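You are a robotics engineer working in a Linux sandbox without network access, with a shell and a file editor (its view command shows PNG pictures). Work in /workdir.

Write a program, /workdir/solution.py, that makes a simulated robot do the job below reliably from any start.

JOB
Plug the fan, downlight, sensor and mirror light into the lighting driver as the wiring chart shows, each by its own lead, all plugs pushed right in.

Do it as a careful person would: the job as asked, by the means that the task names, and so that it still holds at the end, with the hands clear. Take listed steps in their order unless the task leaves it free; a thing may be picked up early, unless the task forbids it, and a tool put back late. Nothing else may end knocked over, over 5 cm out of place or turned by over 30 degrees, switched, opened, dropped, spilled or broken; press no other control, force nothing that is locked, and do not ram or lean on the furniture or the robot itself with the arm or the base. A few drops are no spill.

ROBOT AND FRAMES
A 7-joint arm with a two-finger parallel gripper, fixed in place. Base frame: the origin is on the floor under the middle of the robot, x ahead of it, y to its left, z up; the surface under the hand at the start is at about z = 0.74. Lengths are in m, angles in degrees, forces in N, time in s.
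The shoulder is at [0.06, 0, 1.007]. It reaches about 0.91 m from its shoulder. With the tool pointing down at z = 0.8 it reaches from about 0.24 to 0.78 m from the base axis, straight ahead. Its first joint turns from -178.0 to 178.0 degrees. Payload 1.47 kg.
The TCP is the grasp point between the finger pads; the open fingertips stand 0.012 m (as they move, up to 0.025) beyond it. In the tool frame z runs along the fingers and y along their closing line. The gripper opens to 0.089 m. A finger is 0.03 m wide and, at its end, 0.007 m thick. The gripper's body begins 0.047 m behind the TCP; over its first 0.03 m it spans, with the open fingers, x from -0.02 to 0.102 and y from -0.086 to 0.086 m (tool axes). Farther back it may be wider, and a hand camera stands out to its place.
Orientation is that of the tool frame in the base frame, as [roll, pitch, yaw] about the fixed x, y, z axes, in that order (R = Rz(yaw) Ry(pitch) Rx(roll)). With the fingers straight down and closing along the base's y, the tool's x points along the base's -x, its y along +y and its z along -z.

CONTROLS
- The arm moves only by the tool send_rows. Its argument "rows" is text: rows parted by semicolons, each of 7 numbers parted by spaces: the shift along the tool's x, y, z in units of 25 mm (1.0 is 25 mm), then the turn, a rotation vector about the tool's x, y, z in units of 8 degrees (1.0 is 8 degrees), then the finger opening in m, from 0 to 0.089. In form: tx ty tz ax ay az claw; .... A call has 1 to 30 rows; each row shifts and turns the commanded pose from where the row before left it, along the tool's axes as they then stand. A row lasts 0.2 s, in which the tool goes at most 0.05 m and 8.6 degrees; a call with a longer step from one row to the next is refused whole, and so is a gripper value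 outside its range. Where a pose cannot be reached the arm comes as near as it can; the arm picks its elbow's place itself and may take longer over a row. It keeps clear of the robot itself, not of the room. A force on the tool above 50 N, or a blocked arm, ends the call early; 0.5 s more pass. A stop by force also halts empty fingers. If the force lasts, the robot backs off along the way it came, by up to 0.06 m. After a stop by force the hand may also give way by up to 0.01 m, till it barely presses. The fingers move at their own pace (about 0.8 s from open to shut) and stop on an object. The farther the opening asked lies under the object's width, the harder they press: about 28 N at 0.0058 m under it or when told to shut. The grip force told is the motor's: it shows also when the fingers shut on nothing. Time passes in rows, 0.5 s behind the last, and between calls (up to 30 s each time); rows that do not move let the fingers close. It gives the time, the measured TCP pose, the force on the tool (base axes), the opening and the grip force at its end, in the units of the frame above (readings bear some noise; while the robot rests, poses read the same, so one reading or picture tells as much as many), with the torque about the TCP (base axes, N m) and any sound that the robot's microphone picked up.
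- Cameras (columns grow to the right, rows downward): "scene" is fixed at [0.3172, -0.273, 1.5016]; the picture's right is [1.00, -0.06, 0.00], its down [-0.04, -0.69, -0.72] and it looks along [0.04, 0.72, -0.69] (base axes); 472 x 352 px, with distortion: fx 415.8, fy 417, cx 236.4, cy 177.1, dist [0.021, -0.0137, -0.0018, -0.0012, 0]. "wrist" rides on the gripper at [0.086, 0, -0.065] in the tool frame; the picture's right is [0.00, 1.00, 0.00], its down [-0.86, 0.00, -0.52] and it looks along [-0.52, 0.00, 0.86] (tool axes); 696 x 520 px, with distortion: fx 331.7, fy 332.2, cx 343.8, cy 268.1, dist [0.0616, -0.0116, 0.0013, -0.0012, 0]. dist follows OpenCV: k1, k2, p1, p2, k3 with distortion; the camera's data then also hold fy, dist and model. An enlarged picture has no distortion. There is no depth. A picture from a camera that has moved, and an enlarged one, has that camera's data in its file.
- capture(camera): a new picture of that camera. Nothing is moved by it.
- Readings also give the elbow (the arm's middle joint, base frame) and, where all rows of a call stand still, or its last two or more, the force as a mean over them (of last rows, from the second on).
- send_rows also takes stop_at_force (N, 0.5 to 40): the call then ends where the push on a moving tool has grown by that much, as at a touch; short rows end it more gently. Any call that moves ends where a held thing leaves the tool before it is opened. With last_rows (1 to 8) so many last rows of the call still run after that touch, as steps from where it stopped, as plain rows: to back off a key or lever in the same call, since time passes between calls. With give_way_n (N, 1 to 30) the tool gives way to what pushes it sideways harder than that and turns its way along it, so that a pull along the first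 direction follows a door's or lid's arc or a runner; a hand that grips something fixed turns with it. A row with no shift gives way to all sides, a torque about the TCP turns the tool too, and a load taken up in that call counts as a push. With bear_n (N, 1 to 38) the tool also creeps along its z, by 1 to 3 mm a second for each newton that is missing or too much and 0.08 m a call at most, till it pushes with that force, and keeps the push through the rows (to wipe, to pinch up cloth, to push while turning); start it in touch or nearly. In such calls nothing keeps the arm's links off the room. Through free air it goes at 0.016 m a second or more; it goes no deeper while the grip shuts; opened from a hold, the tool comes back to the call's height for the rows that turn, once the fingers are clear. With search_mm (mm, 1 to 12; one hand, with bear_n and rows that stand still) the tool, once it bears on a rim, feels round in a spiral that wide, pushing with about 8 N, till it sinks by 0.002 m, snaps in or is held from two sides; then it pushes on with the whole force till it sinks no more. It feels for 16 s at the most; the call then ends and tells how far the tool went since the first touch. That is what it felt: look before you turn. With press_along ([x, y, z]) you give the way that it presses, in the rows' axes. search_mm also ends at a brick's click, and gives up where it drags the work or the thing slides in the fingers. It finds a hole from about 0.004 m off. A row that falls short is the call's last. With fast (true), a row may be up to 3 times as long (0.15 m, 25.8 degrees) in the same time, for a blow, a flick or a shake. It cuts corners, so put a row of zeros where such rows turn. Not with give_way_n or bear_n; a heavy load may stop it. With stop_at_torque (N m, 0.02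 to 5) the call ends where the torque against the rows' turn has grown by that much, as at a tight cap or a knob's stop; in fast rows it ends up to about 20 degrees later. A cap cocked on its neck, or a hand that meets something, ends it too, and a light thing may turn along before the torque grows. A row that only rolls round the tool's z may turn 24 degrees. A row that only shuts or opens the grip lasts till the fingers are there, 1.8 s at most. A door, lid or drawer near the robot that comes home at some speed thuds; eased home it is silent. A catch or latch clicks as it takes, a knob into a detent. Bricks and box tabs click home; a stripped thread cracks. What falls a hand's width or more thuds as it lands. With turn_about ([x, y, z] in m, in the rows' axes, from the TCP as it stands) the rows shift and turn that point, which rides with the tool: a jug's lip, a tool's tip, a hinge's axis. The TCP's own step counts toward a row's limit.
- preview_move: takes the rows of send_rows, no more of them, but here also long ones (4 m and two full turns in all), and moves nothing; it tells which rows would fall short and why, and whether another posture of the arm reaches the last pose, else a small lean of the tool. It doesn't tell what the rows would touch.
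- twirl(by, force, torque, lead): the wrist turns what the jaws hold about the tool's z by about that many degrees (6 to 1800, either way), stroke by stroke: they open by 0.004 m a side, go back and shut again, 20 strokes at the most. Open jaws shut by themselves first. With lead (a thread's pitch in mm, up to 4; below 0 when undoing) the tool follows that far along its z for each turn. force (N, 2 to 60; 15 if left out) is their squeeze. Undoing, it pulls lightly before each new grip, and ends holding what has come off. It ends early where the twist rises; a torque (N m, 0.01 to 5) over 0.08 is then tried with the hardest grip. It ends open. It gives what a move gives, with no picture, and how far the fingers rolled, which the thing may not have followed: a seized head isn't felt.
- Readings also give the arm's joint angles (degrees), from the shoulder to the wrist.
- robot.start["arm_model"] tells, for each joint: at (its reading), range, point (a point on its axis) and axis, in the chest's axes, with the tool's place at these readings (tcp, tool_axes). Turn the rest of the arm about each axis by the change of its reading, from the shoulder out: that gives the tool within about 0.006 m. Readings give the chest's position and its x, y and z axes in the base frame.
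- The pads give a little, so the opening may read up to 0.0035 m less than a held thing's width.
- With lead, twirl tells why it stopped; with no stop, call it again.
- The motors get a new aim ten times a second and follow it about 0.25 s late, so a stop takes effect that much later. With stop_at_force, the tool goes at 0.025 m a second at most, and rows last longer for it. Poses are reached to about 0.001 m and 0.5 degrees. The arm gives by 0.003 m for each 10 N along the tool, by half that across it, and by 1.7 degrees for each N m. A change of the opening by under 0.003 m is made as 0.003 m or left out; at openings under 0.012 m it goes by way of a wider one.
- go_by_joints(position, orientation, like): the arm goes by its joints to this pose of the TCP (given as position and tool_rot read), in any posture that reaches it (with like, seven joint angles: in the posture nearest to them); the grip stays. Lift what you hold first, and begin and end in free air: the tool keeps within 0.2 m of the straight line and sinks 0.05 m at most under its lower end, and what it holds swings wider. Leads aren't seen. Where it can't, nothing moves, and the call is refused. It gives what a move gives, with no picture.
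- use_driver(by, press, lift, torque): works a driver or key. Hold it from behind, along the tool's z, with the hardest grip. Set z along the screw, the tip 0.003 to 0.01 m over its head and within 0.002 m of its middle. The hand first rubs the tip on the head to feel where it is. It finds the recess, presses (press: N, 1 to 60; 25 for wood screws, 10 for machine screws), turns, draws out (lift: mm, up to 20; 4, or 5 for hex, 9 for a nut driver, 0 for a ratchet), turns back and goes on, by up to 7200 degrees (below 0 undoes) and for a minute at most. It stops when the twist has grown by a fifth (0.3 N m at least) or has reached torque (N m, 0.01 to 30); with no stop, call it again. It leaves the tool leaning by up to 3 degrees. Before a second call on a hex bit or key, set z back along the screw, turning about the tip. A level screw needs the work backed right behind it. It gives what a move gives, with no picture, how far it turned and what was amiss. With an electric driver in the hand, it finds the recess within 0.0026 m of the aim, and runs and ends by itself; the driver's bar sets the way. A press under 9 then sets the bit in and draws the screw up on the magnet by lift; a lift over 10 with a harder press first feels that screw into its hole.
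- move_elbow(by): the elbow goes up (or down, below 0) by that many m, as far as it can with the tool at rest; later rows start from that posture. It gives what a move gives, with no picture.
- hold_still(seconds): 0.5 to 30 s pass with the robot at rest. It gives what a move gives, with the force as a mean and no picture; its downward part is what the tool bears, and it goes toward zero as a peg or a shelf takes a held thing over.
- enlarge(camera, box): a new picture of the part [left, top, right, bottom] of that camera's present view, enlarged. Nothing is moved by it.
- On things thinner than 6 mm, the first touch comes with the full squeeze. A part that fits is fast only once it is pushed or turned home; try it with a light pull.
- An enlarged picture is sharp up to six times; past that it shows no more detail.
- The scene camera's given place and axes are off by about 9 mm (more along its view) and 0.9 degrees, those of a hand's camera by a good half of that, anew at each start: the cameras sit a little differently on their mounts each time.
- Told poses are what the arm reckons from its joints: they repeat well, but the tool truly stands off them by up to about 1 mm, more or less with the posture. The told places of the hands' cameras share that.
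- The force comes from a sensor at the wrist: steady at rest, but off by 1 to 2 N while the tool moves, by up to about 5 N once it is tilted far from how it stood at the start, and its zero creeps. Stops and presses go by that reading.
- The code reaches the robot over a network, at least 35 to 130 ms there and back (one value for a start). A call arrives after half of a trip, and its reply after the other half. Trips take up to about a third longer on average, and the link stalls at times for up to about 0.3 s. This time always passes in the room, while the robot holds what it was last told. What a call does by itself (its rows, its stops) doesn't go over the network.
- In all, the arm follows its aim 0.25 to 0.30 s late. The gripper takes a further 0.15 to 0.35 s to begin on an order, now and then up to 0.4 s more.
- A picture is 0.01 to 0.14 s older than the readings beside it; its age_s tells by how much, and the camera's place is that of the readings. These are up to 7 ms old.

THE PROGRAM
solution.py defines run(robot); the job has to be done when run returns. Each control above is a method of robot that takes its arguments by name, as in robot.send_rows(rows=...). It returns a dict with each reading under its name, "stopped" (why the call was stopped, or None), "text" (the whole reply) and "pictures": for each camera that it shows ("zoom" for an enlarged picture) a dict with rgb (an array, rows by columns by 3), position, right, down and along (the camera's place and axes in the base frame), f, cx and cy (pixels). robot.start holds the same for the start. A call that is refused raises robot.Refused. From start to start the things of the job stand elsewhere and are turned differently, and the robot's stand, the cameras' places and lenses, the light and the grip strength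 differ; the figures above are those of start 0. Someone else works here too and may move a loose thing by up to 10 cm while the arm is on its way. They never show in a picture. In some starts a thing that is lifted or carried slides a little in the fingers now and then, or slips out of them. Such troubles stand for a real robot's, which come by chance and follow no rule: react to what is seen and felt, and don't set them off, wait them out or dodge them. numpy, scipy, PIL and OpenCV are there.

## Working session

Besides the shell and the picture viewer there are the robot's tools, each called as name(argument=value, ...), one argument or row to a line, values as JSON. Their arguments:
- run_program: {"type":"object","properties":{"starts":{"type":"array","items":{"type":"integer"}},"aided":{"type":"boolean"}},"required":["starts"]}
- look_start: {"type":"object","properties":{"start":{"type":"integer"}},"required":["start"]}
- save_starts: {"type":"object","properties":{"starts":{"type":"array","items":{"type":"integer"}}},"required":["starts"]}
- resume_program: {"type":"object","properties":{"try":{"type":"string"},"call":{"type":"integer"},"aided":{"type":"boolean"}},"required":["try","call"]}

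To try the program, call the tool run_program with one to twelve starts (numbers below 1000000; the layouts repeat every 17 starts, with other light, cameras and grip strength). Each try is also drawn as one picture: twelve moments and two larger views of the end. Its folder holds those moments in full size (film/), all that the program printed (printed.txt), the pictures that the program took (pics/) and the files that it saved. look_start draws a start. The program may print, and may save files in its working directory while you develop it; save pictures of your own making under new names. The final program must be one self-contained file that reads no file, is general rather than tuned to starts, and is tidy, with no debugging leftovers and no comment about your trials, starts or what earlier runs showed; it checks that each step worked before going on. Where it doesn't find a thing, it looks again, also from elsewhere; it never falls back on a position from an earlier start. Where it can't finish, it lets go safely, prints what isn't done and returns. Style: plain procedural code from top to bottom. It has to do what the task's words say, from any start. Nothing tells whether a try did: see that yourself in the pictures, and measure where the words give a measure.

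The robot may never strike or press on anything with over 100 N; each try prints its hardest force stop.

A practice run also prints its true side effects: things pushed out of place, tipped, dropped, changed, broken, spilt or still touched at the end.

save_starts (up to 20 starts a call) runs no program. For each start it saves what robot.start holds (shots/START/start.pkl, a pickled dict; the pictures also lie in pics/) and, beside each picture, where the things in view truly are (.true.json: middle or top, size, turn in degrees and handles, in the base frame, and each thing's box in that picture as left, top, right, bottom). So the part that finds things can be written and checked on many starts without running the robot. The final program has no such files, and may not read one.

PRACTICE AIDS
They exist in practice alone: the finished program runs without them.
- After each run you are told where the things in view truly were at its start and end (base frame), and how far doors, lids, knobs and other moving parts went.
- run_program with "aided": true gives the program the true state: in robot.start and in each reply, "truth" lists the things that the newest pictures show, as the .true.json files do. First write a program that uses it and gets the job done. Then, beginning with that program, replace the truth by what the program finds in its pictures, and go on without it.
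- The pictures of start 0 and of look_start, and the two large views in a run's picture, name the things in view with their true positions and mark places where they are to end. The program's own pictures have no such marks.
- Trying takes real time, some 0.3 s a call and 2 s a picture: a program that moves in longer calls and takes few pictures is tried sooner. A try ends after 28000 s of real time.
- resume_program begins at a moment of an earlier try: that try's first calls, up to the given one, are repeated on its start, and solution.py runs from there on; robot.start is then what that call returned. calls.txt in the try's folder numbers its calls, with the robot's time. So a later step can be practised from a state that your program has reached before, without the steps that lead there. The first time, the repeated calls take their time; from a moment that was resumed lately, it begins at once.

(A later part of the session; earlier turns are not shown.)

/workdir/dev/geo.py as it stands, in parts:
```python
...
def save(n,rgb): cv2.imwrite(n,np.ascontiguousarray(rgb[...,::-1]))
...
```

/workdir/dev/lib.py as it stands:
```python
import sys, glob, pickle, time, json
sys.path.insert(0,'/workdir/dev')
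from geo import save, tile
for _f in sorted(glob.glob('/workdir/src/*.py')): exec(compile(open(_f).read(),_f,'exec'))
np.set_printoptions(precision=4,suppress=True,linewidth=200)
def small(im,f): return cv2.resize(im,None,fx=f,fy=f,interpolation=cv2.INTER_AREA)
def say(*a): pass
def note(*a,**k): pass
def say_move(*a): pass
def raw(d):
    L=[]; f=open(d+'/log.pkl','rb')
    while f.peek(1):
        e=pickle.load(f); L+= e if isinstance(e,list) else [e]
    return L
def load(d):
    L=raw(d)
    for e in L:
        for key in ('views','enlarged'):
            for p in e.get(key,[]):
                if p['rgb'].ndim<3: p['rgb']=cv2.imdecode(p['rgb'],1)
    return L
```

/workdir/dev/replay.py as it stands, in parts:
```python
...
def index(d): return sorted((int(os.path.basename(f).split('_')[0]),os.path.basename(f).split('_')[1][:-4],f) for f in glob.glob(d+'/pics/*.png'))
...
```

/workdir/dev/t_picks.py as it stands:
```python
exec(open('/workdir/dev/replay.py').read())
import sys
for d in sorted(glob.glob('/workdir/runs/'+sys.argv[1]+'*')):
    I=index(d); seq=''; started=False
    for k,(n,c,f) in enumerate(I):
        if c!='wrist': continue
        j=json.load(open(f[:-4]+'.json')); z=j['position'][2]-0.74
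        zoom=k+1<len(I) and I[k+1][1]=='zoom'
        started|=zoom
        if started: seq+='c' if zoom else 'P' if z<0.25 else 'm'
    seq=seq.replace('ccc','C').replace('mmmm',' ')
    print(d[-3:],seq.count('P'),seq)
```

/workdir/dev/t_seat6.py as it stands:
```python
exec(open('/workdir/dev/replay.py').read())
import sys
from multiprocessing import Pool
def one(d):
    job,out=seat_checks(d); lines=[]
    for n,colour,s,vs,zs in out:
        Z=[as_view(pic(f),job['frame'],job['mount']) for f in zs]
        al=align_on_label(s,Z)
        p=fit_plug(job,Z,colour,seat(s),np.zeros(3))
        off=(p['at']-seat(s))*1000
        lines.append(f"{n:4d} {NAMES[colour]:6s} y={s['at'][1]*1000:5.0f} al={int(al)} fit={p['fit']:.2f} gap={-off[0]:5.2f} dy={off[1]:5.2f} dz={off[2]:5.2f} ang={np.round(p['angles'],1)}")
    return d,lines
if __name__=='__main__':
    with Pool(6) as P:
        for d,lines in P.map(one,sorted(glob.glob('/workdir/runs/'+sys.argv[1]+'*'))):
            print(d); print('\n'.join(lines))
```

View /workdir/view/p723.png

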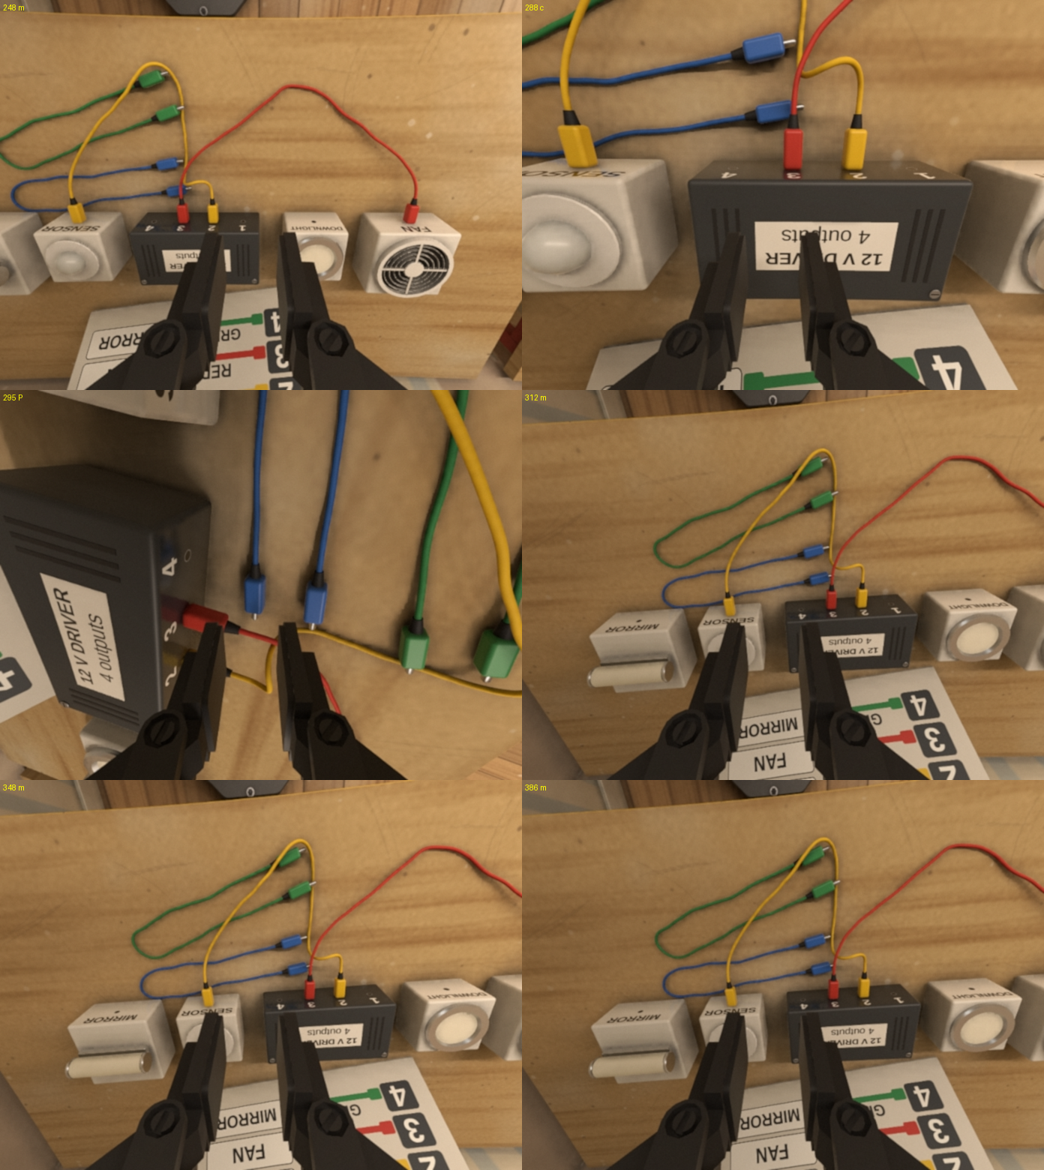

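run_program(
  starts=[726,727,728,729,730,1533,2764,5120,8888,24601,131071,654321],
  aided=false,
)

```text
start 726: the program ran to its end; ended at 795 s after 493 calls; force stops 0; side effects: none; picture: runs/046_start726/film.png
truly, at the start (base frame, m): blue lead middle [0.522, 0.106, 0.743]; blue plug middle [0.438, 0.227, 0.747], turned -20.0 degrees; blue plug middle [0.477, 0.247, 0.747], turned -43.0 degrees; yellow lead middle [0.184, 0.401, 0.743]; yellow plug middle [0.257, 0.273, 0.747], turned -133.0 degrees; yellow plug middle [0.292, 0.3, 0.747], turned 60.0 degrees; red lead middle [0.175, 0.563, 0.743]; red plug middle [0.247, 0.435, 0.747], turned 35.0 degrees; red plug middle [0.282, 0.462, 0.747], turned 71.0 degrees; green lead middle [0.419, 0.012, 0.734]; green plug middle [0.378, 0.153, 0.747], turned -28.0 degrees; green plug middle [0.422, 0.159, 0.747], turned -10.0 degrees
truly, at the end (base frame, m): blue lead middle [0.219, 0.371, 0.754]; blue plug middle [0.275, 0.516, 0.776], turned 62.0 degrees; blue plug middle [0.354, 0.438, 0.776], turned 30.0 degrees; yellow lead middle [0.359, 0.241, 0.752]; yellow plug middle [0.53, 0.262, 0.776], turned -132.0 degrees; yellow plug middle [0.386, 0.405, 0.776], turned -136.0 degrees; red lead middle [0.217, 0.416, 0.755]; red plug middle [0.419, 0.373, 0.776], turned -144.0 degrees; red plug middle [0.173, 0.618, 0.776], turned -119.0 degrees; green lead middle [0.451, 0.157, 0.755]; green plug middle [0.451, 0.34, 0.776], turned 51.0 degrees; green plug middle [0.633, 0.159, 0.776], turned 66.0 degrees
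All eight plugs are in, as the chart shows.

start 727: the program ran to its end; ended at 893 s after 528 calls; force stops 0; side effects: none; picture: runs/046_start727/film.png
truly, at the start (base frame, m): blue lead middle [0.53, 0.305, 0.743]; blue plug middle [0.445, 0.425, 0.747], turned -19.0 degrees; blue plug middle [0.485, 0.445, 0.747], turned -43.0 degrees; yellow lead middle [0.103, 0.494, 0.74]; yellow plug middle [0.243, 0.448, 0.747], turned -83.0 degrees; yellow plug middle [0.25, 0.491, 0.747], turned -106.0 degrees; red lead middle [0.285, 0.589, 0.743]; red plug middle [0.355, 0.465, 0.747], turned 94.0 degrees; red plug middle [0.394, 0.485, 0.747], turned 124.0 degrees; green lead middle [0.463, 0.199, 0.743]; green plug middle [0.361, 0.306, 0.747], turned -85.0 degrees; green plug middle [0.398, 0.332, 0.747], turned -136.0 degrees
truly, at the end (base frame, m): blue lead middle [0.292, 0.44, 0.755]; blue plug middle [0.347, 0.586, 0.776], turned 34.0 degrees; blue plug middle [0.425, 0.508, 0.776], turned -96.0 degrees; yellow lead middle [0.434, 0.307, 0.753]; yellow plug middle [0.601, 0.332, 0.776], turned 12.0 degrees; yellow plug middle [0.457, 0.476, 0.776], turned -108.0 degrees; red lead middle [0.29, 0.485, 0.755]; red plug middle [0.49, 0.443, 0.776], turned -147.0 degrees; red plug middle [0.244, 0.689, 0.776], turned -99.0 degrees; green lead middle [0.521, 0.227, 0.755]; green plug middle [0.522, 0.411, 0.776], turned 35.0 degrees; green plug middle [0.703, 0.23, 0.776], turned 29.0 degrees
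All eight plugs are in, as the chart shows.

start 728: the program ran to its end; ended at 904 s after 533 calls; force stops 0; side effects: none; picture: runs/046_start728/film.png
truly, at the start (base frame, m): blue lead middle [0.519, 0.254, 0.743]; blue plug middle [0.42, 0.363, 0.747], turned -12.0 degrees; blue plug middle [0.457, 0.388, 0.747], turned -35.0 degrees; yellow lead middle [0.157, 0.431, 0.743]; yellow plug middle [0.249, 0.316, 0.747], turned -124.0 degrees; yellow plug middle [0.279, 0.349, 0.747], turned 69.0 degrees; red lead middle [0.227, 0.537, 0.743]; red plug middle [0.338, 0.441, 0.747], turned 54.0 degrees; red plug middle [0.362, 0.478, 0.747], turned 91.0 degrees; green lead middle [0.442, 0.168, 0.743]; green plug middle [0.339, 0.274, 0.747], turned -85.0 degrees; green plug middle [0.375, 0.299, 0.747], turned -135.0 degrees
truly, at the end (base frame, m): blue lead middle [0.22, 0.44, 0.754]; blue plug middle [0.275, 0.587, 0.776], turned 26.0 degrees; blue plug middle [0.354, 0.508, 0.776], turned 33.0 degrees; yellow lead middle [0.364, 0.306, 0.752]; yellow plug middle [0.53, 0.332, 0.775], turned -123.0 degrees; yellow plug middle [0.386, 0.476, 0.776], turned -127.0 degrees; red lead middle [0.216, 0.487, 0.755]; red plug middle [0.419, 0.443, 0.776], turned -131.0 degrees; red plug middle [0.173, 0.689, 0.776], turned -141.0 degrees; green lead middle [0.45, 0.227, 0.754]; green plug middle [0.451, 0.411, 0.775], turned 37.0 degrees; green plug middle [0.632, 0.23, 0.776], turned 53.0 degrees
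All eight plugs are in, as the chart shows.

start 729: the program ran to its end; ended at 887 s after 531 calls; force stops 0; side effects: none; picture: runs/046_start729/film.png
truly, at the start (base frame, m): blue lead middle [0.612, 0.224, 0.743]; blue plug middle [0.489, 0.305, 0.747], turned 2.0 degrees; blue plug middle [0.519, 0.338, 0.747], turned -21.0 degrees; yellow lead middle [0.124, 0.579, 0.743]; yellow plug middle [0.172, 0.428, 0.747], turned 124.0 degrees; yellow plug middle [0.197, 0.467, 0.747], turned -62.0 degrees; red lead middle [0.211, 0.572, 0.743]; red plug middle [0.289, 0.448, 0.747], turned -102.0 degrees; red plug middle [0.322, 0.476, 0.747], turned 102.0 degrees; green lead middle [0.384, 0.226, 0.743]; green plug middle [0.314, 0.356, 0.747], turned -100.0 degrees; green plug middle [0.356, 0.371, 0.747], turned -151.0 degrees
truly, at the end (base frame, m): blue lead middle [0.222, 0.439, 0.754]; blue plug middle [0.275, 0.587, 0.776], turned 50.0 degrees; blue plug middle [0.354, 0.508, 0.776], turned 31.0 degrees; yellow lead middle [0.36, 0.31, 0.752]; yellow plug middle [0.53, 0.332, 0.776], turned -127.0 degrees; yellow plug middle [0.386, 0.476, 0.775], turned -130.0 degrees; red lead middle [0.217, 0.487, 0.754]; red plug middle [0.419, 0.443, 0.776], turned -126.0 degrees; red plug middle [0.173, 0.689, 0.775], turned -138.0 degrees; green lead middle [0.45, 0.228, 0.754]; green plug middle [0.451, 0.411, 0.775], turned 38.0 degrees; green plug middle [0.632, 0.23, 0.776], turned 34.0 degrees
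All eight plugs are in, as the chart shows.

start 730: the program ran to its end; ended at 981 s after 600 calls; force stops 0; side effects: none; picture: runs/046_start730/film.png
truly, at the start (base frame, m): blue lead middle [0.45, -0.13, 0.745]; blue plug middle [0.473, 0.015, 0.747], turned -67.0 degrees; blue plug middle [0.514, 0.003, 0.747], turned 4.0 degrees; yellow lead middle [0.426, 0.231, 0.745]; yellow plug middle [0.388, 0.092, 0.747], turned 56.0 degrees; yellow plug middle [0.431, 0.086, 0.747], turned 30.0 degrees; red lead middle [0.401, 0.325, 0.743]; red plug middle [0.441, 0.184, 0.747], turned -9.0 degrees; red plug middle [0.481, 0.202, 0.747], turned 113.0 degrees; green lead middle [0.421, -0.132, 0.744]; green plug middle [0.312, -0.032, 0.747], turned -91.0 degrees; green plug middle [0.348, -0.004, 0.747], turned -139.0 degrees; wiring chart middle [0.802, 0.155, 0.873], turned -89.0 degrees
truly, at the end (base frame, m): blue lead middle [0.367, 0.219, 0.754]; blue plug middle [0.51, 0.27, 0.776], turned 95.0 degrees; blue plug middle [0.51, 0.159, 0.776], turned 17.0 degrees; yellow lead middle [0.373, 0.015, 0.753]; yellow plug middle [0.51, -0.09, 0.776], turned -102.0 degrees; yellow plug middle [0.51, 0.113, 0.776], turned -170.0 degrees; red lead middle [0.398, 0.24, 0.755]; red plug middle [0.51, 0.067, 0.776], turned -161.0 degrees; red plug middle [0.51, 0.415, 0.776], turned -137.0 degrees; green lead middle [0.442, -0.131, 0.766]; green plug middle [0.51, 0.02, 0.776], turned 22.0 degrees; green plug middle [0.51, -0.235, 0.776], turned 22.0 degrees
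All eight plugs are in, as the chart shows.

start 1533: the program ran to its end; ended at 882 s after 529 calls; force stops 0; side effects: none; picture: runs/046_start1533/film.png
truly, at the start (base frame, m): blue lead middle [0.519, 0.256, 0.743]; blue plug middle [0.41, 0.327, 0.747], turned -115.0 degrees; blue plug middle [0.42, 0.37, 0.747], turned 90.0 degrees; yellow lead middle [0.202, 0.402, 0.743]; yellow plug middle [0.29, 0.281, 0.747], turned -165.0 degrees; yellow plug middle [0.318, 0.315, 0.747], turned -118.0 degrees; red lead middle [0.211, 0.473, 0.743]; red plug middle [0.31, 0.376, 0.747], turned -46.0 degrees; red plug middle [0.347, 0.4, 0.747], turned 141.0 degrees; green lead middle [0.446, 0.078, 0.743]; green plug middle [0.354, 0.193, 0.747], turned -90.0 degrees; green plug middle [0.392, 0.215, 0.747], turned -141.0 degrees
truly, at the end (base frame, m): blue lead middle [0.189, 0.423, 0.754]; blue plug middle [0.275, 0.516, 0.776], turned -18.0 degrees; blue plug middle [0.354, 0.438, 0.776], turned 73.0 degrees; yellow lead middle [0.344, 0.267, 0.752]; yellow plug middle [0.529, 0.262, 0.775], turned -143.0 degrees; yellow plug middle [0.386, 0.405, 0.776], turned -173.0 degrees; red lead middle [0.217, 0.418, 0.757]; red plug middle [0.419, 0.373, 0.776], turned -127.0 degrees; red plug middle [0.173, 0.618, 0.776], turned -156.0 degrees; green lead middle [0.451, 0.155, 0.754]; green plug middle [0.451, 0.34, 0.775], turned 44.0 degrees; green plug middle [0.633, 0.159, 0.776], turned 43.0 degrees
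All eight plugs are in, as the chart shows.

start 2764: the program ran to its end; ended at 916 s after 540 calls; force stops 0; side effects: none; picture: runs/046_start2764/film.png
truly, at the start (base frame, m): blue lead middle [0.525, 0.252, 0.743]; blue plug middle [0.405, 0.314, 0.747], turned -121.0 degrees; blue plug middle [0.417, 0.356, 0.747], turned 139.0 degrees; yellow lead middle [0.019, 0.475, 0.743]; yellow plug middle [0.125, 0.373, 0.747], turned -117.0 degrees; yellow plug middle [0.151, 0.409, 0.747], turned 76.0 degrees; red lead middle [0.184, 0.544, 0.743]; red plug middle [0.249, 0.412, 0.747], turned 32.0 degrees; red plug middle [0.285, 0.437, 0.747], turned 68.0 degrees; green lead middle [0.334, 0.194, 0.743]; green plug middle [0.278, 0.33, 0.747], turned -90.0 degrees; green plug middle [0.321, 0.34, 0.747], turned -157.0 degrees
truly, at the end (base frame, m): blue lead middle [0.16, 0.438, 0.754]; blue plug middle [0.24, 0.551, 0.776], turned 31.0 degrees; blue plug middle [0.318, 0.473, 0.776], turned 34.0 degrees; yellow lead middle [0.328, 0.272, 0.753]; yellow plug middle [0.495, 0.297, 0.776], turned -158.0 degrees; yellow plug middle [0.351, 0.44, 0.776], turned -147.0 degrees; red lead middle [0.182, 0.451, 0.755]; red plug middle [0.383, 0.408, 0.775], turned -145.0 degrees; red plug middle [0.137, 0.654, 0.776], turned -112.0 degrees; green lead middle [0.413, 0.194, 0.755]; green plug middle [0.416, 0.375, 0.776], turned 41.0 degrees; green plug middle [0.597, 0.194, 0.776], turned 25.0 degrees
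All eight plugs are in, as the chart shows.

start 5120: the program ran to its end; ended at 866 s after 532 calls; force stops 0; side effects: none; picture: runs/046_start5120/film.png
truly, at the start (base frame, m): blue lead middle [0.519, 0.256, 0.743]; blue plug middle [0.41, 0.327, 0.747], turned -115.0 degrees; blue plug middle [0.42, 0.37, 0.747], turned 90.0 degrees; yellow lead middle [0.202, 0.402, 0.743]; yellow plug middle [0.29, 0.281, 0.747], turned -165.0 degrees; yellow plug middle [0.318, 0.315, 0.747], turned -118.0 degrees; red lead middle [0.211, 0.473, 0.743]; red plug middle [0.31, 0.376, 0.747], turned -46.0 degrees; red plug middle [0.347, 0.4, 0.747], turned 141.0 degrees; green lead middle [0.446, 0.078, 0.743]; green plug middle [0.354, 0.193, 0.747], turned -90.0 degrees; green plug middle [0.392, 0.215, 0.747], turned -141.0 degrees
truly, at the end (base frame, m): blue lead middle [0.189, 0.42, 0.753]; blue plug middle [0.275, 0.516, 0.776], turned 67.0 degrees; blue plug middle [0.354, 0.438, 0.776], turned -23.0 degrees; yellow lead middle [0.355, 0.244, 0.754]; yellow plug middle [0.53, 0.262, 0.776], turned -97.0 degrees; yellow plug middle [0.386, 0.405, 0.776], turned -119.0 degrees; red lead middle [0.218, 0.418, 0.758]; red plug middle [0.419, 0.373, 0.776], turned -132.0 degrees; red plug middle [0.173, 0.618, 0.776], turned -110.0 degrees; green lead middle [0.45, 0.157, 0.755]; green plug middle [0.451, 0.34, 0.775], turned 41.0 degrees; green plug middle [0.633, 0.159, 0.776], turned 54.0 degrees
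All eight plugs are in, as the chart shows.

start 8888: the program ran to its end; ended at 914 s after 530 calls; force stops 0; side effects: none; picture: runs/046_start8888/film.png
truly, at the start (base frame, m): blue lead middle [0.519, 0.254, 0.743]; blue plug middle [0.42, 0.363, 0.747], turned -12.0 degrees; blue plug middle [0.457, 0.388, 0.747], turned -35.0 degrees; yellow lead middle [0.157, 0.431, 0.743]; yellow plug middle [0.249, 0.316, 0.747], turned -124.0 degrees; yellow plug middle [0.279, 0.349, 0.747], turned 69.0 degrees; red lead middle [0.227, 0.537, 0.743]; red plug middle [0.338, 0.441, 0.747], turned 54.0 degrees; red plug middle [0.362, 0.478, 0.747], turned 91.0 degrees; green lead middle [0.442, 0.168, 0.743]; green plug middle [0.339, 0.274, 0.747], turned -85.0 degrees; green plug middle [0.375, 0.299, 0.747], turned -135.0 degrees
truly, at the end (base frame, m): blue lead middle [0.2, 0.508, 0.754]; blue plug middle [0.275, 0.587, 0.776], turned 117.0 degrees; blue plug middle [0.354, 0.508, 0.776], turned 30.0 degrees; yellow lead middle [0.363, 0.307, 0.753]; yellow plug middle [0.53, 0.332, 0.776], turned -148.0 degrees; yellow plug middle [0.386, 0.476, 0.776], turned -139.0 degrees; red lead middle [0.217, 0.487, 0.754]; red plug middle [0.419, 0.443, 0.776], turned -117.0 degrees; red plug middle [0.173, 0.688, 0.776], turned -107.0 degrees; green lead middle [0.45, 0.227, 0.755]; green plug middle [0.451, 0.411, 0.776], turned 40.0 degrees; green plug middle [0.633, 0.23, 0.776], turned 58.0 degrees
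All eight plugs are in, as the chart shows.

start 24601: the program ran to its end; ended at 925 s after 532 calls; force stops 0; side effects: none; picture: runs/046_start24601/film.png
truly, at the start (base frame, m): blue lead middle [0.475, 0.29, 0.743]; blue plug middle [0.349, 0.351, 0.747], turned -31.0 degrees; blue plug middle [0.364, 0.392, 0.747], turned 142.0 degrees; yellow lead middle [-0.082, 0.573, 0.743]; yellow plug middle [0.051, 0.509, 0.747], turned -110.0 degrees; yellow plug middle [0.064, 0.551, 0.747], turned -112.0 degrees; red lead middle [0.147, 0.549, 0.743]; red plug middle [0.248, 0.442, 0.747], turned 57.0 degrees; red plug middle [0.275, 0.476, 0.747], turned 90.0 degrees; green lead middle [0.298, 0.356, 0.743]; green plug middle [0.152, 0.377, 0.747], turned -47.0 degrees; green plug middle [0.165, 0.42, 0.747], turned -97.0 degrees
truly, at the end (base frame, m): blue lead middle [0.098, 0.494, 0.754]; blue plug middle [0.169, 0.622, 0.776], turned 62.0 degrees; blue plug middle [0.248, 0.543, 0.775], turned 47.0 degrees; yellow lead middle [0.255, 0.344, 0.753]; yellow plug middle [0.424, 0.367, 0.775], turned -142.0 degrees; yellow plug middle [0.28, 0.511, 0.776], turned 162.0 degrees; red lead middle [0.109, 0.523, 0.754]; red plug middle [0.312, 0.478, 0.775], turned -131.0 degrees; red plug middle [0.067, 0.724, 0.776], turned -87.0 degrees; green lead middle [0.41, 0.292, 0.757]; green plug middle [0.345, 0.446, 0.776], turned 40.0 degrees; green plug middle [0.527, 0.265, 0.776], turned 13.0 degrees
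All eight plugs are in, as the chart shows.

start 131071: the program ran to its end; ended at 988 s after 578 calls; force stops 0; side effects: none; picture: runs/046_start131071/film.png
truly, at the start (base frame, m): blue lead middle [0.485, 0.33, 0.743]; blue plug middle [0.347, 0.382, 0.747], turned 15.0 degrees; blue plug middle [0.369, 0.42, 0.747], turned -8.0 degrees; yellow lead middle [0.023, 0.495, 0.74]; yellow plug middle [0.157, 0.434, 0.747], turned -85.0 degrees; yellow plug middle [0.169, 0.476, 0.747], turned -112.0 degrees; red lead middle [0.205, 0.636, 0.743]; red plug middle [0.261, 0.512, 0.747], turned 28.0 degrees; red plug middle [0.303, 0.522, 0.747], turned 120.0 degrees; green lead middle [0.433, 0.27, 0.743]; green plug middle [0.289, 0.302, 0.747], turned -51.0 degrees; green plug middle [0.305, 0.343, 0.747], turned -102.0 degrees
truly, at the end (base frame, m): blue lead middle [0.208, 0.477, 0.757]; blue plug middle [0.275, 0.587, 0.776], turned 59.0 degrees; blue plug middle [0.354, 0.508, 0.775], turned 51.0 degrees; yellow lead middle [0.361, 0.309, 0.755]; yellow plug middle [0.53, 0.332, 0.776], turned 21.0 degrees; yellow plug middle [0.386, 0.476, 0.776], turned -153.0 degrees; red lead middle [0.222, 0.485, 0.754]; red plug middle [0.419, 0.443, 0.776], turned -118.0 degrees; red plug middle [0.173, 0.689, 0.776], turned -114.0 degrees; green lead middle [0.483, 0.245, 0.767]; green plug middle [0.452, 0.41, 0.776], turned 61.0 degrees; green plug middle [0.632, 0.23, 0.776], turned 36.0 degrees
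All eight plugs are in, as the chart shows.

start 654321: the program ran to its end; ended at 988 s after 587 calls; force stops 0; side effects: none; picture: runs/046_start654321/film.png
truly, at the start (base frame, m): blue lead middle [0.577, 0.145, 0.743]; blue plug middle [0.479, 0.253, 0.747], turned -30.0 degrees; blue plug middle [0.512, 0.279, 0.747], turned 116.0 degrees; yellow lead middle [0.166, 0.446, 0.745]; yellow plug middle [0.243, 0.314, 0.747], turned 95.0 degrees; yellow plug middle [0.259, 0.344, 0.747], turned -64.0 degrees; red lead middle [0.223, 0.437, 0.743]; red plug middle [0.343, 0.356, 0.747], turned 154.0 degrees; red plug middle [0.364, 0.392, 0.747], turned 126.0 degrees; green lead middle [0.546, 0.122, 0.744]; green plug middle [0.416, 0.185, 0.747], turned -49.0 degrees; green plug middle [0.436, 0.222, 0.747], turned -78.0 degrees
truly, at the end (base frame, m): blue lead middle [0.285, 0.527, 0.757]; blue plug middle [0.311, 0.551, 0.776], turned -45.0 degrees; blue plug middle [0.389, 0.473, 0.776], turned 46.0 degrees; yellow lead middle [0.397, 0.273, 0.753]; yellow plug middle [0.565, 0.297, 0.776], turned 170.0 degrees; yellow plug middle [0.422, 0.44, 0.776], turned -134.0 degrees; red lead middle [0.253, 0.452, 0.755]; red plug middle [0.454, 0.408, 0.776], turned -120.0 degrees; red plug middle [0.208, 0.654, 0.775], turned -146.0 degrees; green lead middle [0.486, 0.191, 0.755]; green plug middle [0.487, 0.375, 0.776], turned 6.0 degrees; green plug middle [0.668, 0.194, 0.775], turned 38.0 degrees
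All eight plugs are in, as the chart shows.
```

```bash
cd /workdir && python3 dev/t_seat6.py 046_start > view/seat046.txt 2>&1; python3 - <<'EOF'
import re, glob
from PIL import Image, ImageDraw
cur=None; out={}
for l in open('/workdir/view/seat046.txt'):
    if l.startswith('/workdir'): cur=l.strip().split('/')[-1]; out[cur]=[]
    elif 'gap=' in l:
        m=re.search(r'(\w+)\s+y=\s*(-?\d+) al=(\d) fit=([\d.]+) gap=\s*(-?[\d.]+)',l); out[cur].append((m[1],int(m[2]),int(m[3]),float(m[4]),float(m[5])))
    else: print(l.rstrip())
for k,v in out.items():
    last={}
    for c,y,al,fit,g in v: last[(c,y)]=(al,fit,g)
    print(k,len(v),'max gap seen',max(x[4] for x in v) if v else None,'max final',max(x[2] for x in last.values()),len(last),'unsure',[x for x in v if not x[2] or x[3]<=0.6])
W=Image.new('RGB',(472*3,352*4))
for k,d in enumerate(sorted(glob.glob('runs/046_start*'))):
    im=Image.open(sorted(glob.glob(d+'/film/*'))[-1]).convert('RGB').resize((472,352)); ImageDraw.Draw(im).text((4,4),d.split('start')[1],fill=(255,255,0)); W.paste(im,(472*(k%3),352*(k//3)))
W.save('view/ends046.png')
EOF
python3 dev/t_picks.py 046_start; md5sum solution.py runs/046_start726/solution.py; grep -n "open(\|truth\|pickle\|# dev" solution.py
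```

```text
046_start131071 8 max gap seen 0.09 max final 0.09 8 unsure []
046_start1533 8 max gap seen 0.36 max final 0.36 8 unsure []
046_start24601 8 max gap seen 0.29 max final 0.29 8 unsure []
046_start2764 8 max gap seen 0.03 max final 0.03 8 unsure []
046_start5120 8 max gap seen 0.05 max final 0.05 8 unsure []
046_start654321 8 max gap seen -0.06 max final -0.06 8 unsure []
046_start726 8 max gap seen 0.01 max final 0.01 8 unsure []
046_start727 8 max gap seen 0.06 max final 0.06 8 unsure []
046_start728 8 max gap seen 0.08 max final 0.08 8 unsure []
046_start729 8 max gap seen 0.14 max final 0.14 8 unsure []
046_start730 8 max gap seen 0.03 max final 0.03 8 unsure []
046_start8888 8 max gap seen 0.1 max final 0.1 8 unsure []
071 8 CP CP CP CP C CP C CP C CC CP CP CCCCCCCCm
533 8 CP CP C CP CP C CP CP C CP CP CCCCCCCCm
601 8 C CP CP C CP CP CP CP C CCP CP CCCCCCCCm
764 8 CP CP C CP CP C CP CP C CP CP CCCCCCCCm
120 8 CP CP C CP CP C CP CP C CP CP CCCCCCCCm
321 9 CP CP C CP CP C C CP CP CP C CP CP CCCCCCCCm
726 8 CP CP CP CP C CP CP C CP CP CCCCCCCCm
727 8 CP CP C CP CP C CP CP C CP CP CCCCCCCCm
728 8 CP CP C CP CP C CP CP C CP CP CCCCCCCCm
729 8 CP CP C CP CP C CP CP C CP CP CCCCCCCCm
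730 8 CP CP C CP CP C CP CP C CP C CP CCCCCCCCm
888 8 CP CP C CP CP C CP CP C CP CP CCCCCCCCm
6678e1db8d039f61459f0a033b564739  solution.py
6678e1db8d039f61459f0a033b564739  runs/046_start726/solution.py
```

View /workdir/view/ends046.png

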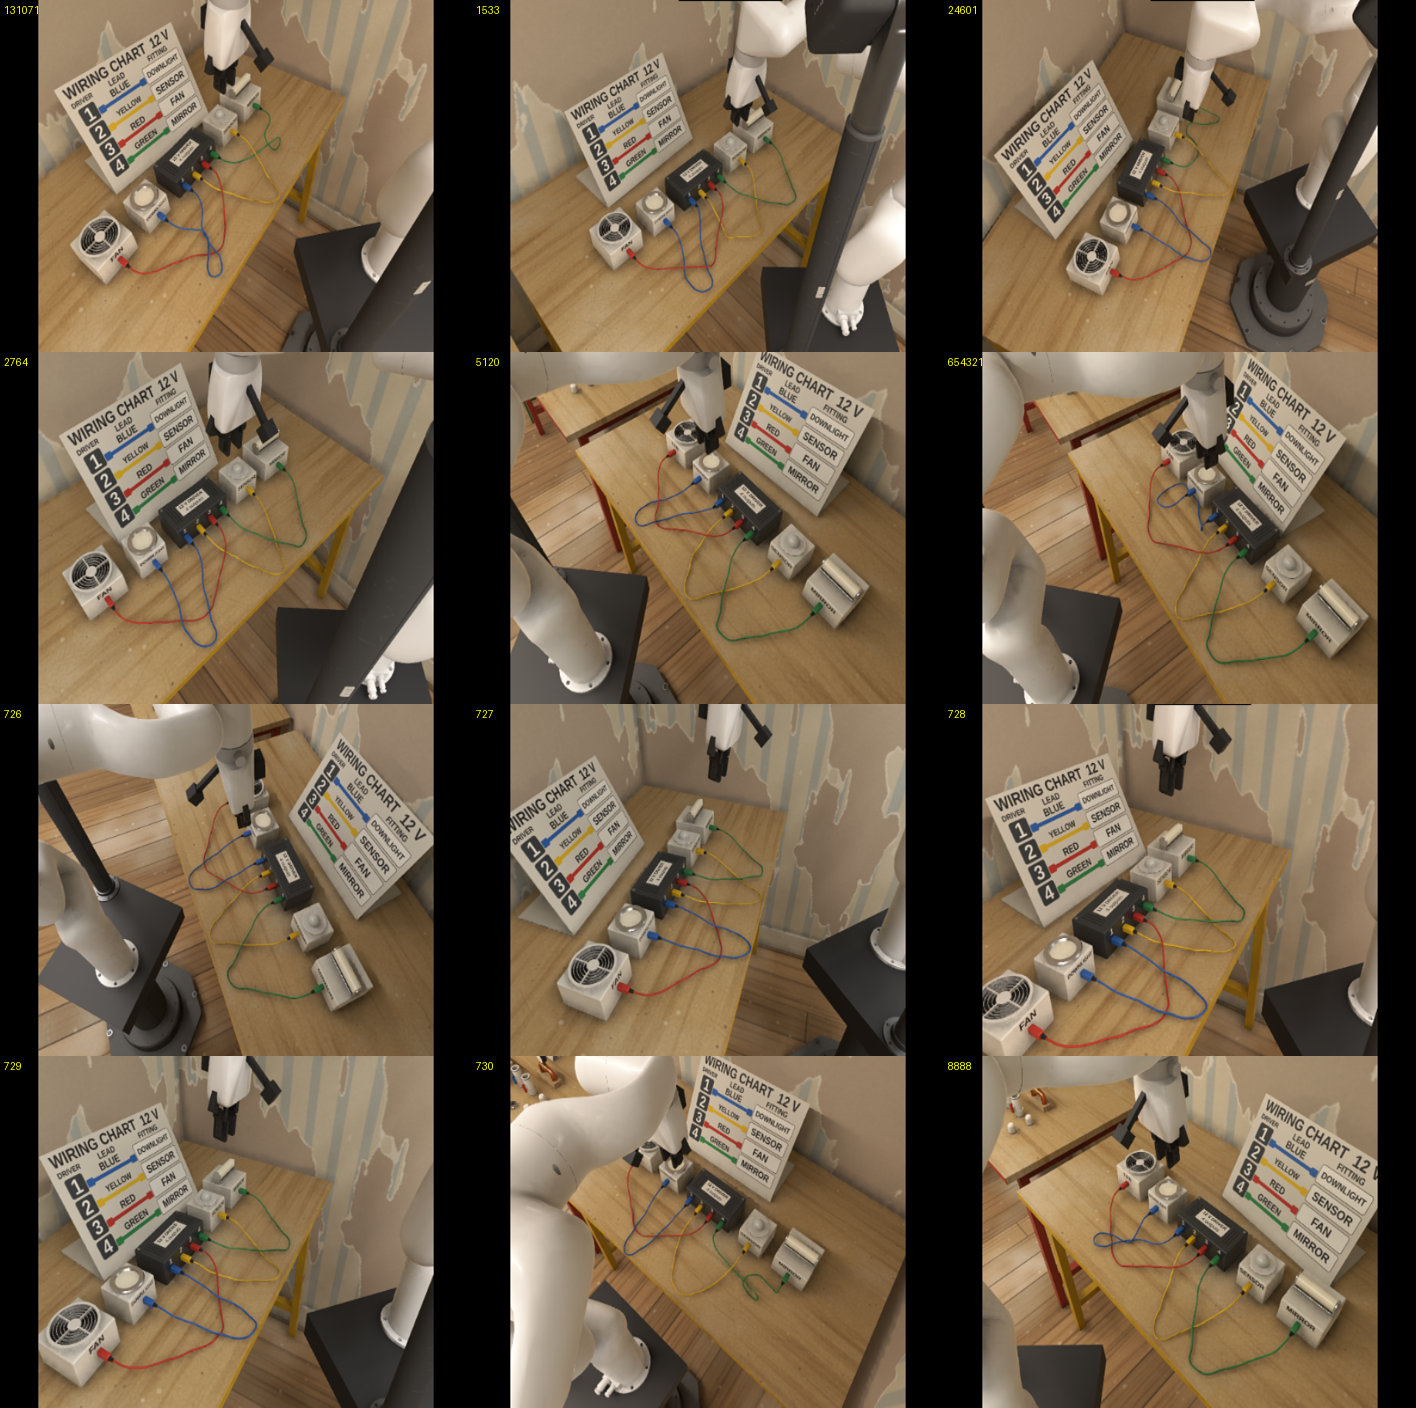

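```bash
cd /workdir && python3 - <<'EOF'
exec(open('/workdir/dev/replay.py').read())
from PIL import Image, ImageDraw
d='/workdir/runs/046_start654321'; I=index(d); started=False; items=[]
for k,(n,c,f) in enumerate(I):
    if c!='wrist': continue
    j=json.load(open(f[:-4]+'.json')); z=j['position'][2]-0.74
    zoom=k+1<len(I) and I[k+1][1]=='zoom'; started|=zoom
    if started: items.append((n,'c' if zoom else 'P' if z<0.25 else 'm',f))
Ps=[k for k,x in enumerate(items) if x[1]=='P']
sel=[]
for k in Ps[4:7]:
    ms=[x for x in items[k+1:k+5]]
    m=max(ms,key=lambda x: -abs(ms.index(x)-1.5)*0+json.load(open(x[2][:-4]+'.json'))['position'][1]-1*(ms.index(x) in (0,3)))
    sel+=[items[k-1],items[k],m]
    print(items[k][0],[x[0] for x in ms])
W=Image.new('RGB',(696*3,520*3))
for q,(n,c,f) in enumerate(sel):
    im=Image.open(f).convert('RGB'); ImageDraw.Draw(im).text((4,4),f'{n} {c}',fill=(255,255,0)); W.paste(im,(696*(q%3),520*(q//3)))
W.resize((1566,1170)).save('view/p654.png')
EOF
```

```text
345 [367, 369, 371, 373]
387 [394, 396, 398, 400]
414 [431, 433, 435, 437]
```

View /workdir/view/p654.png

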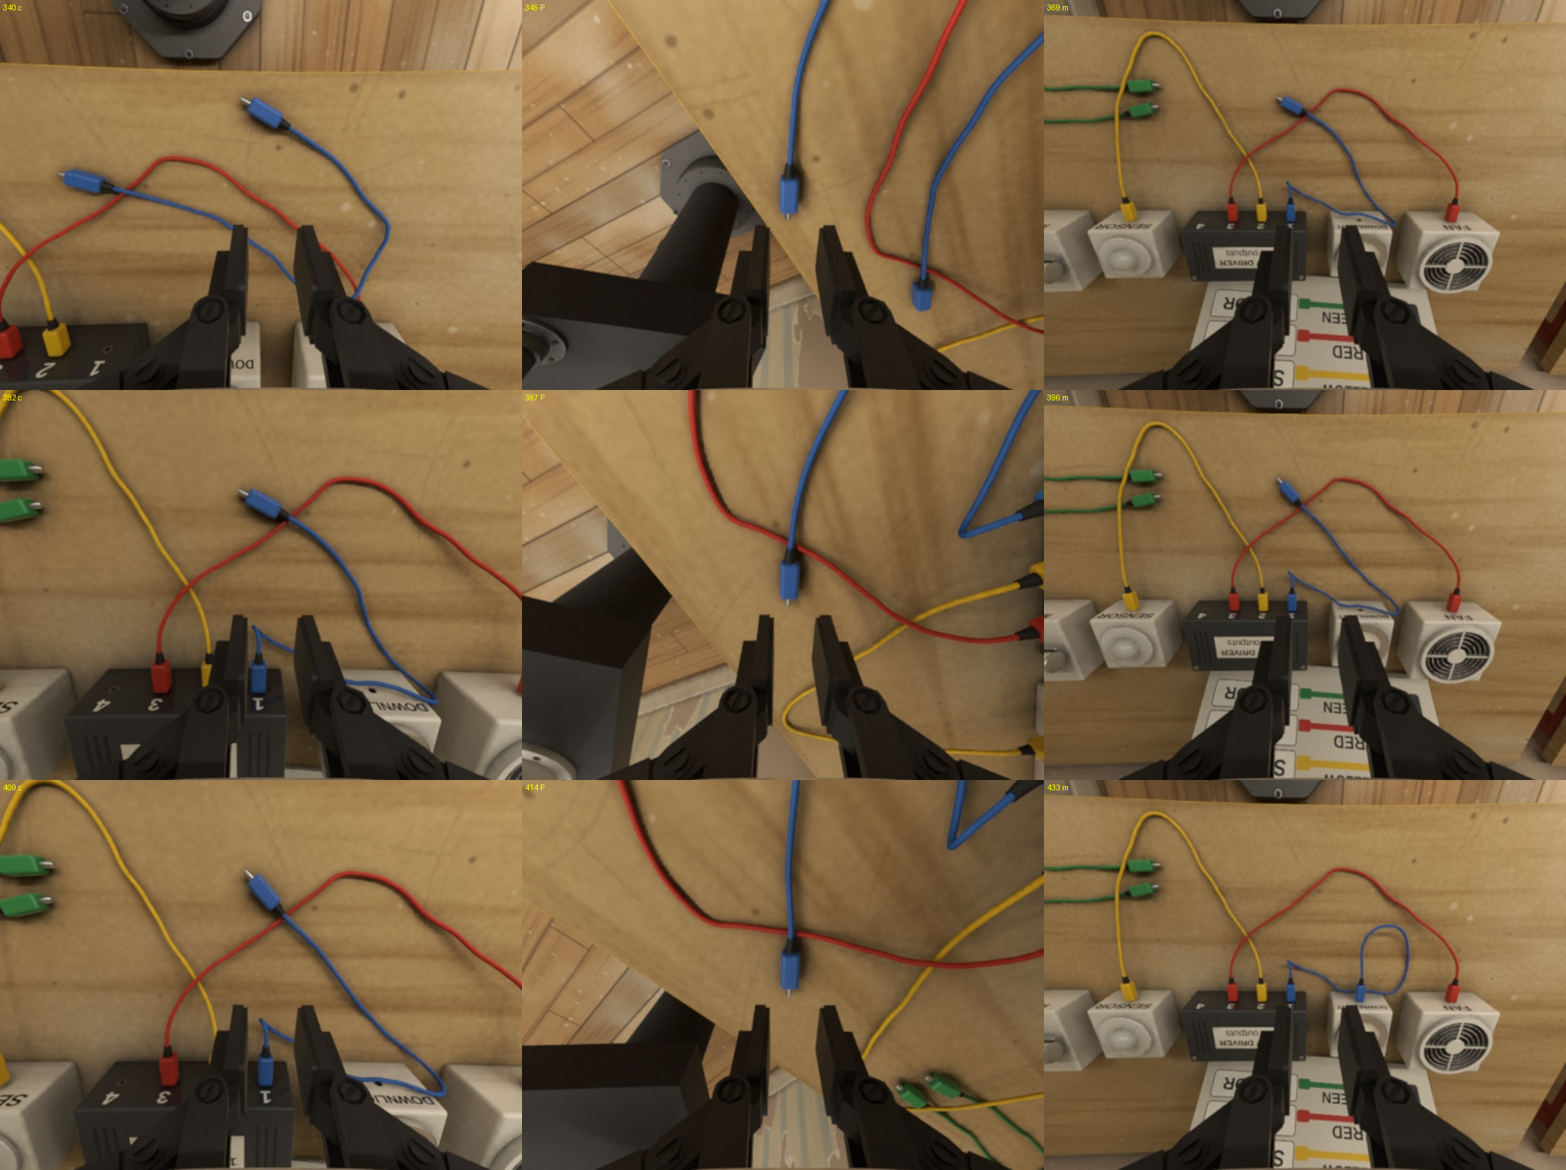

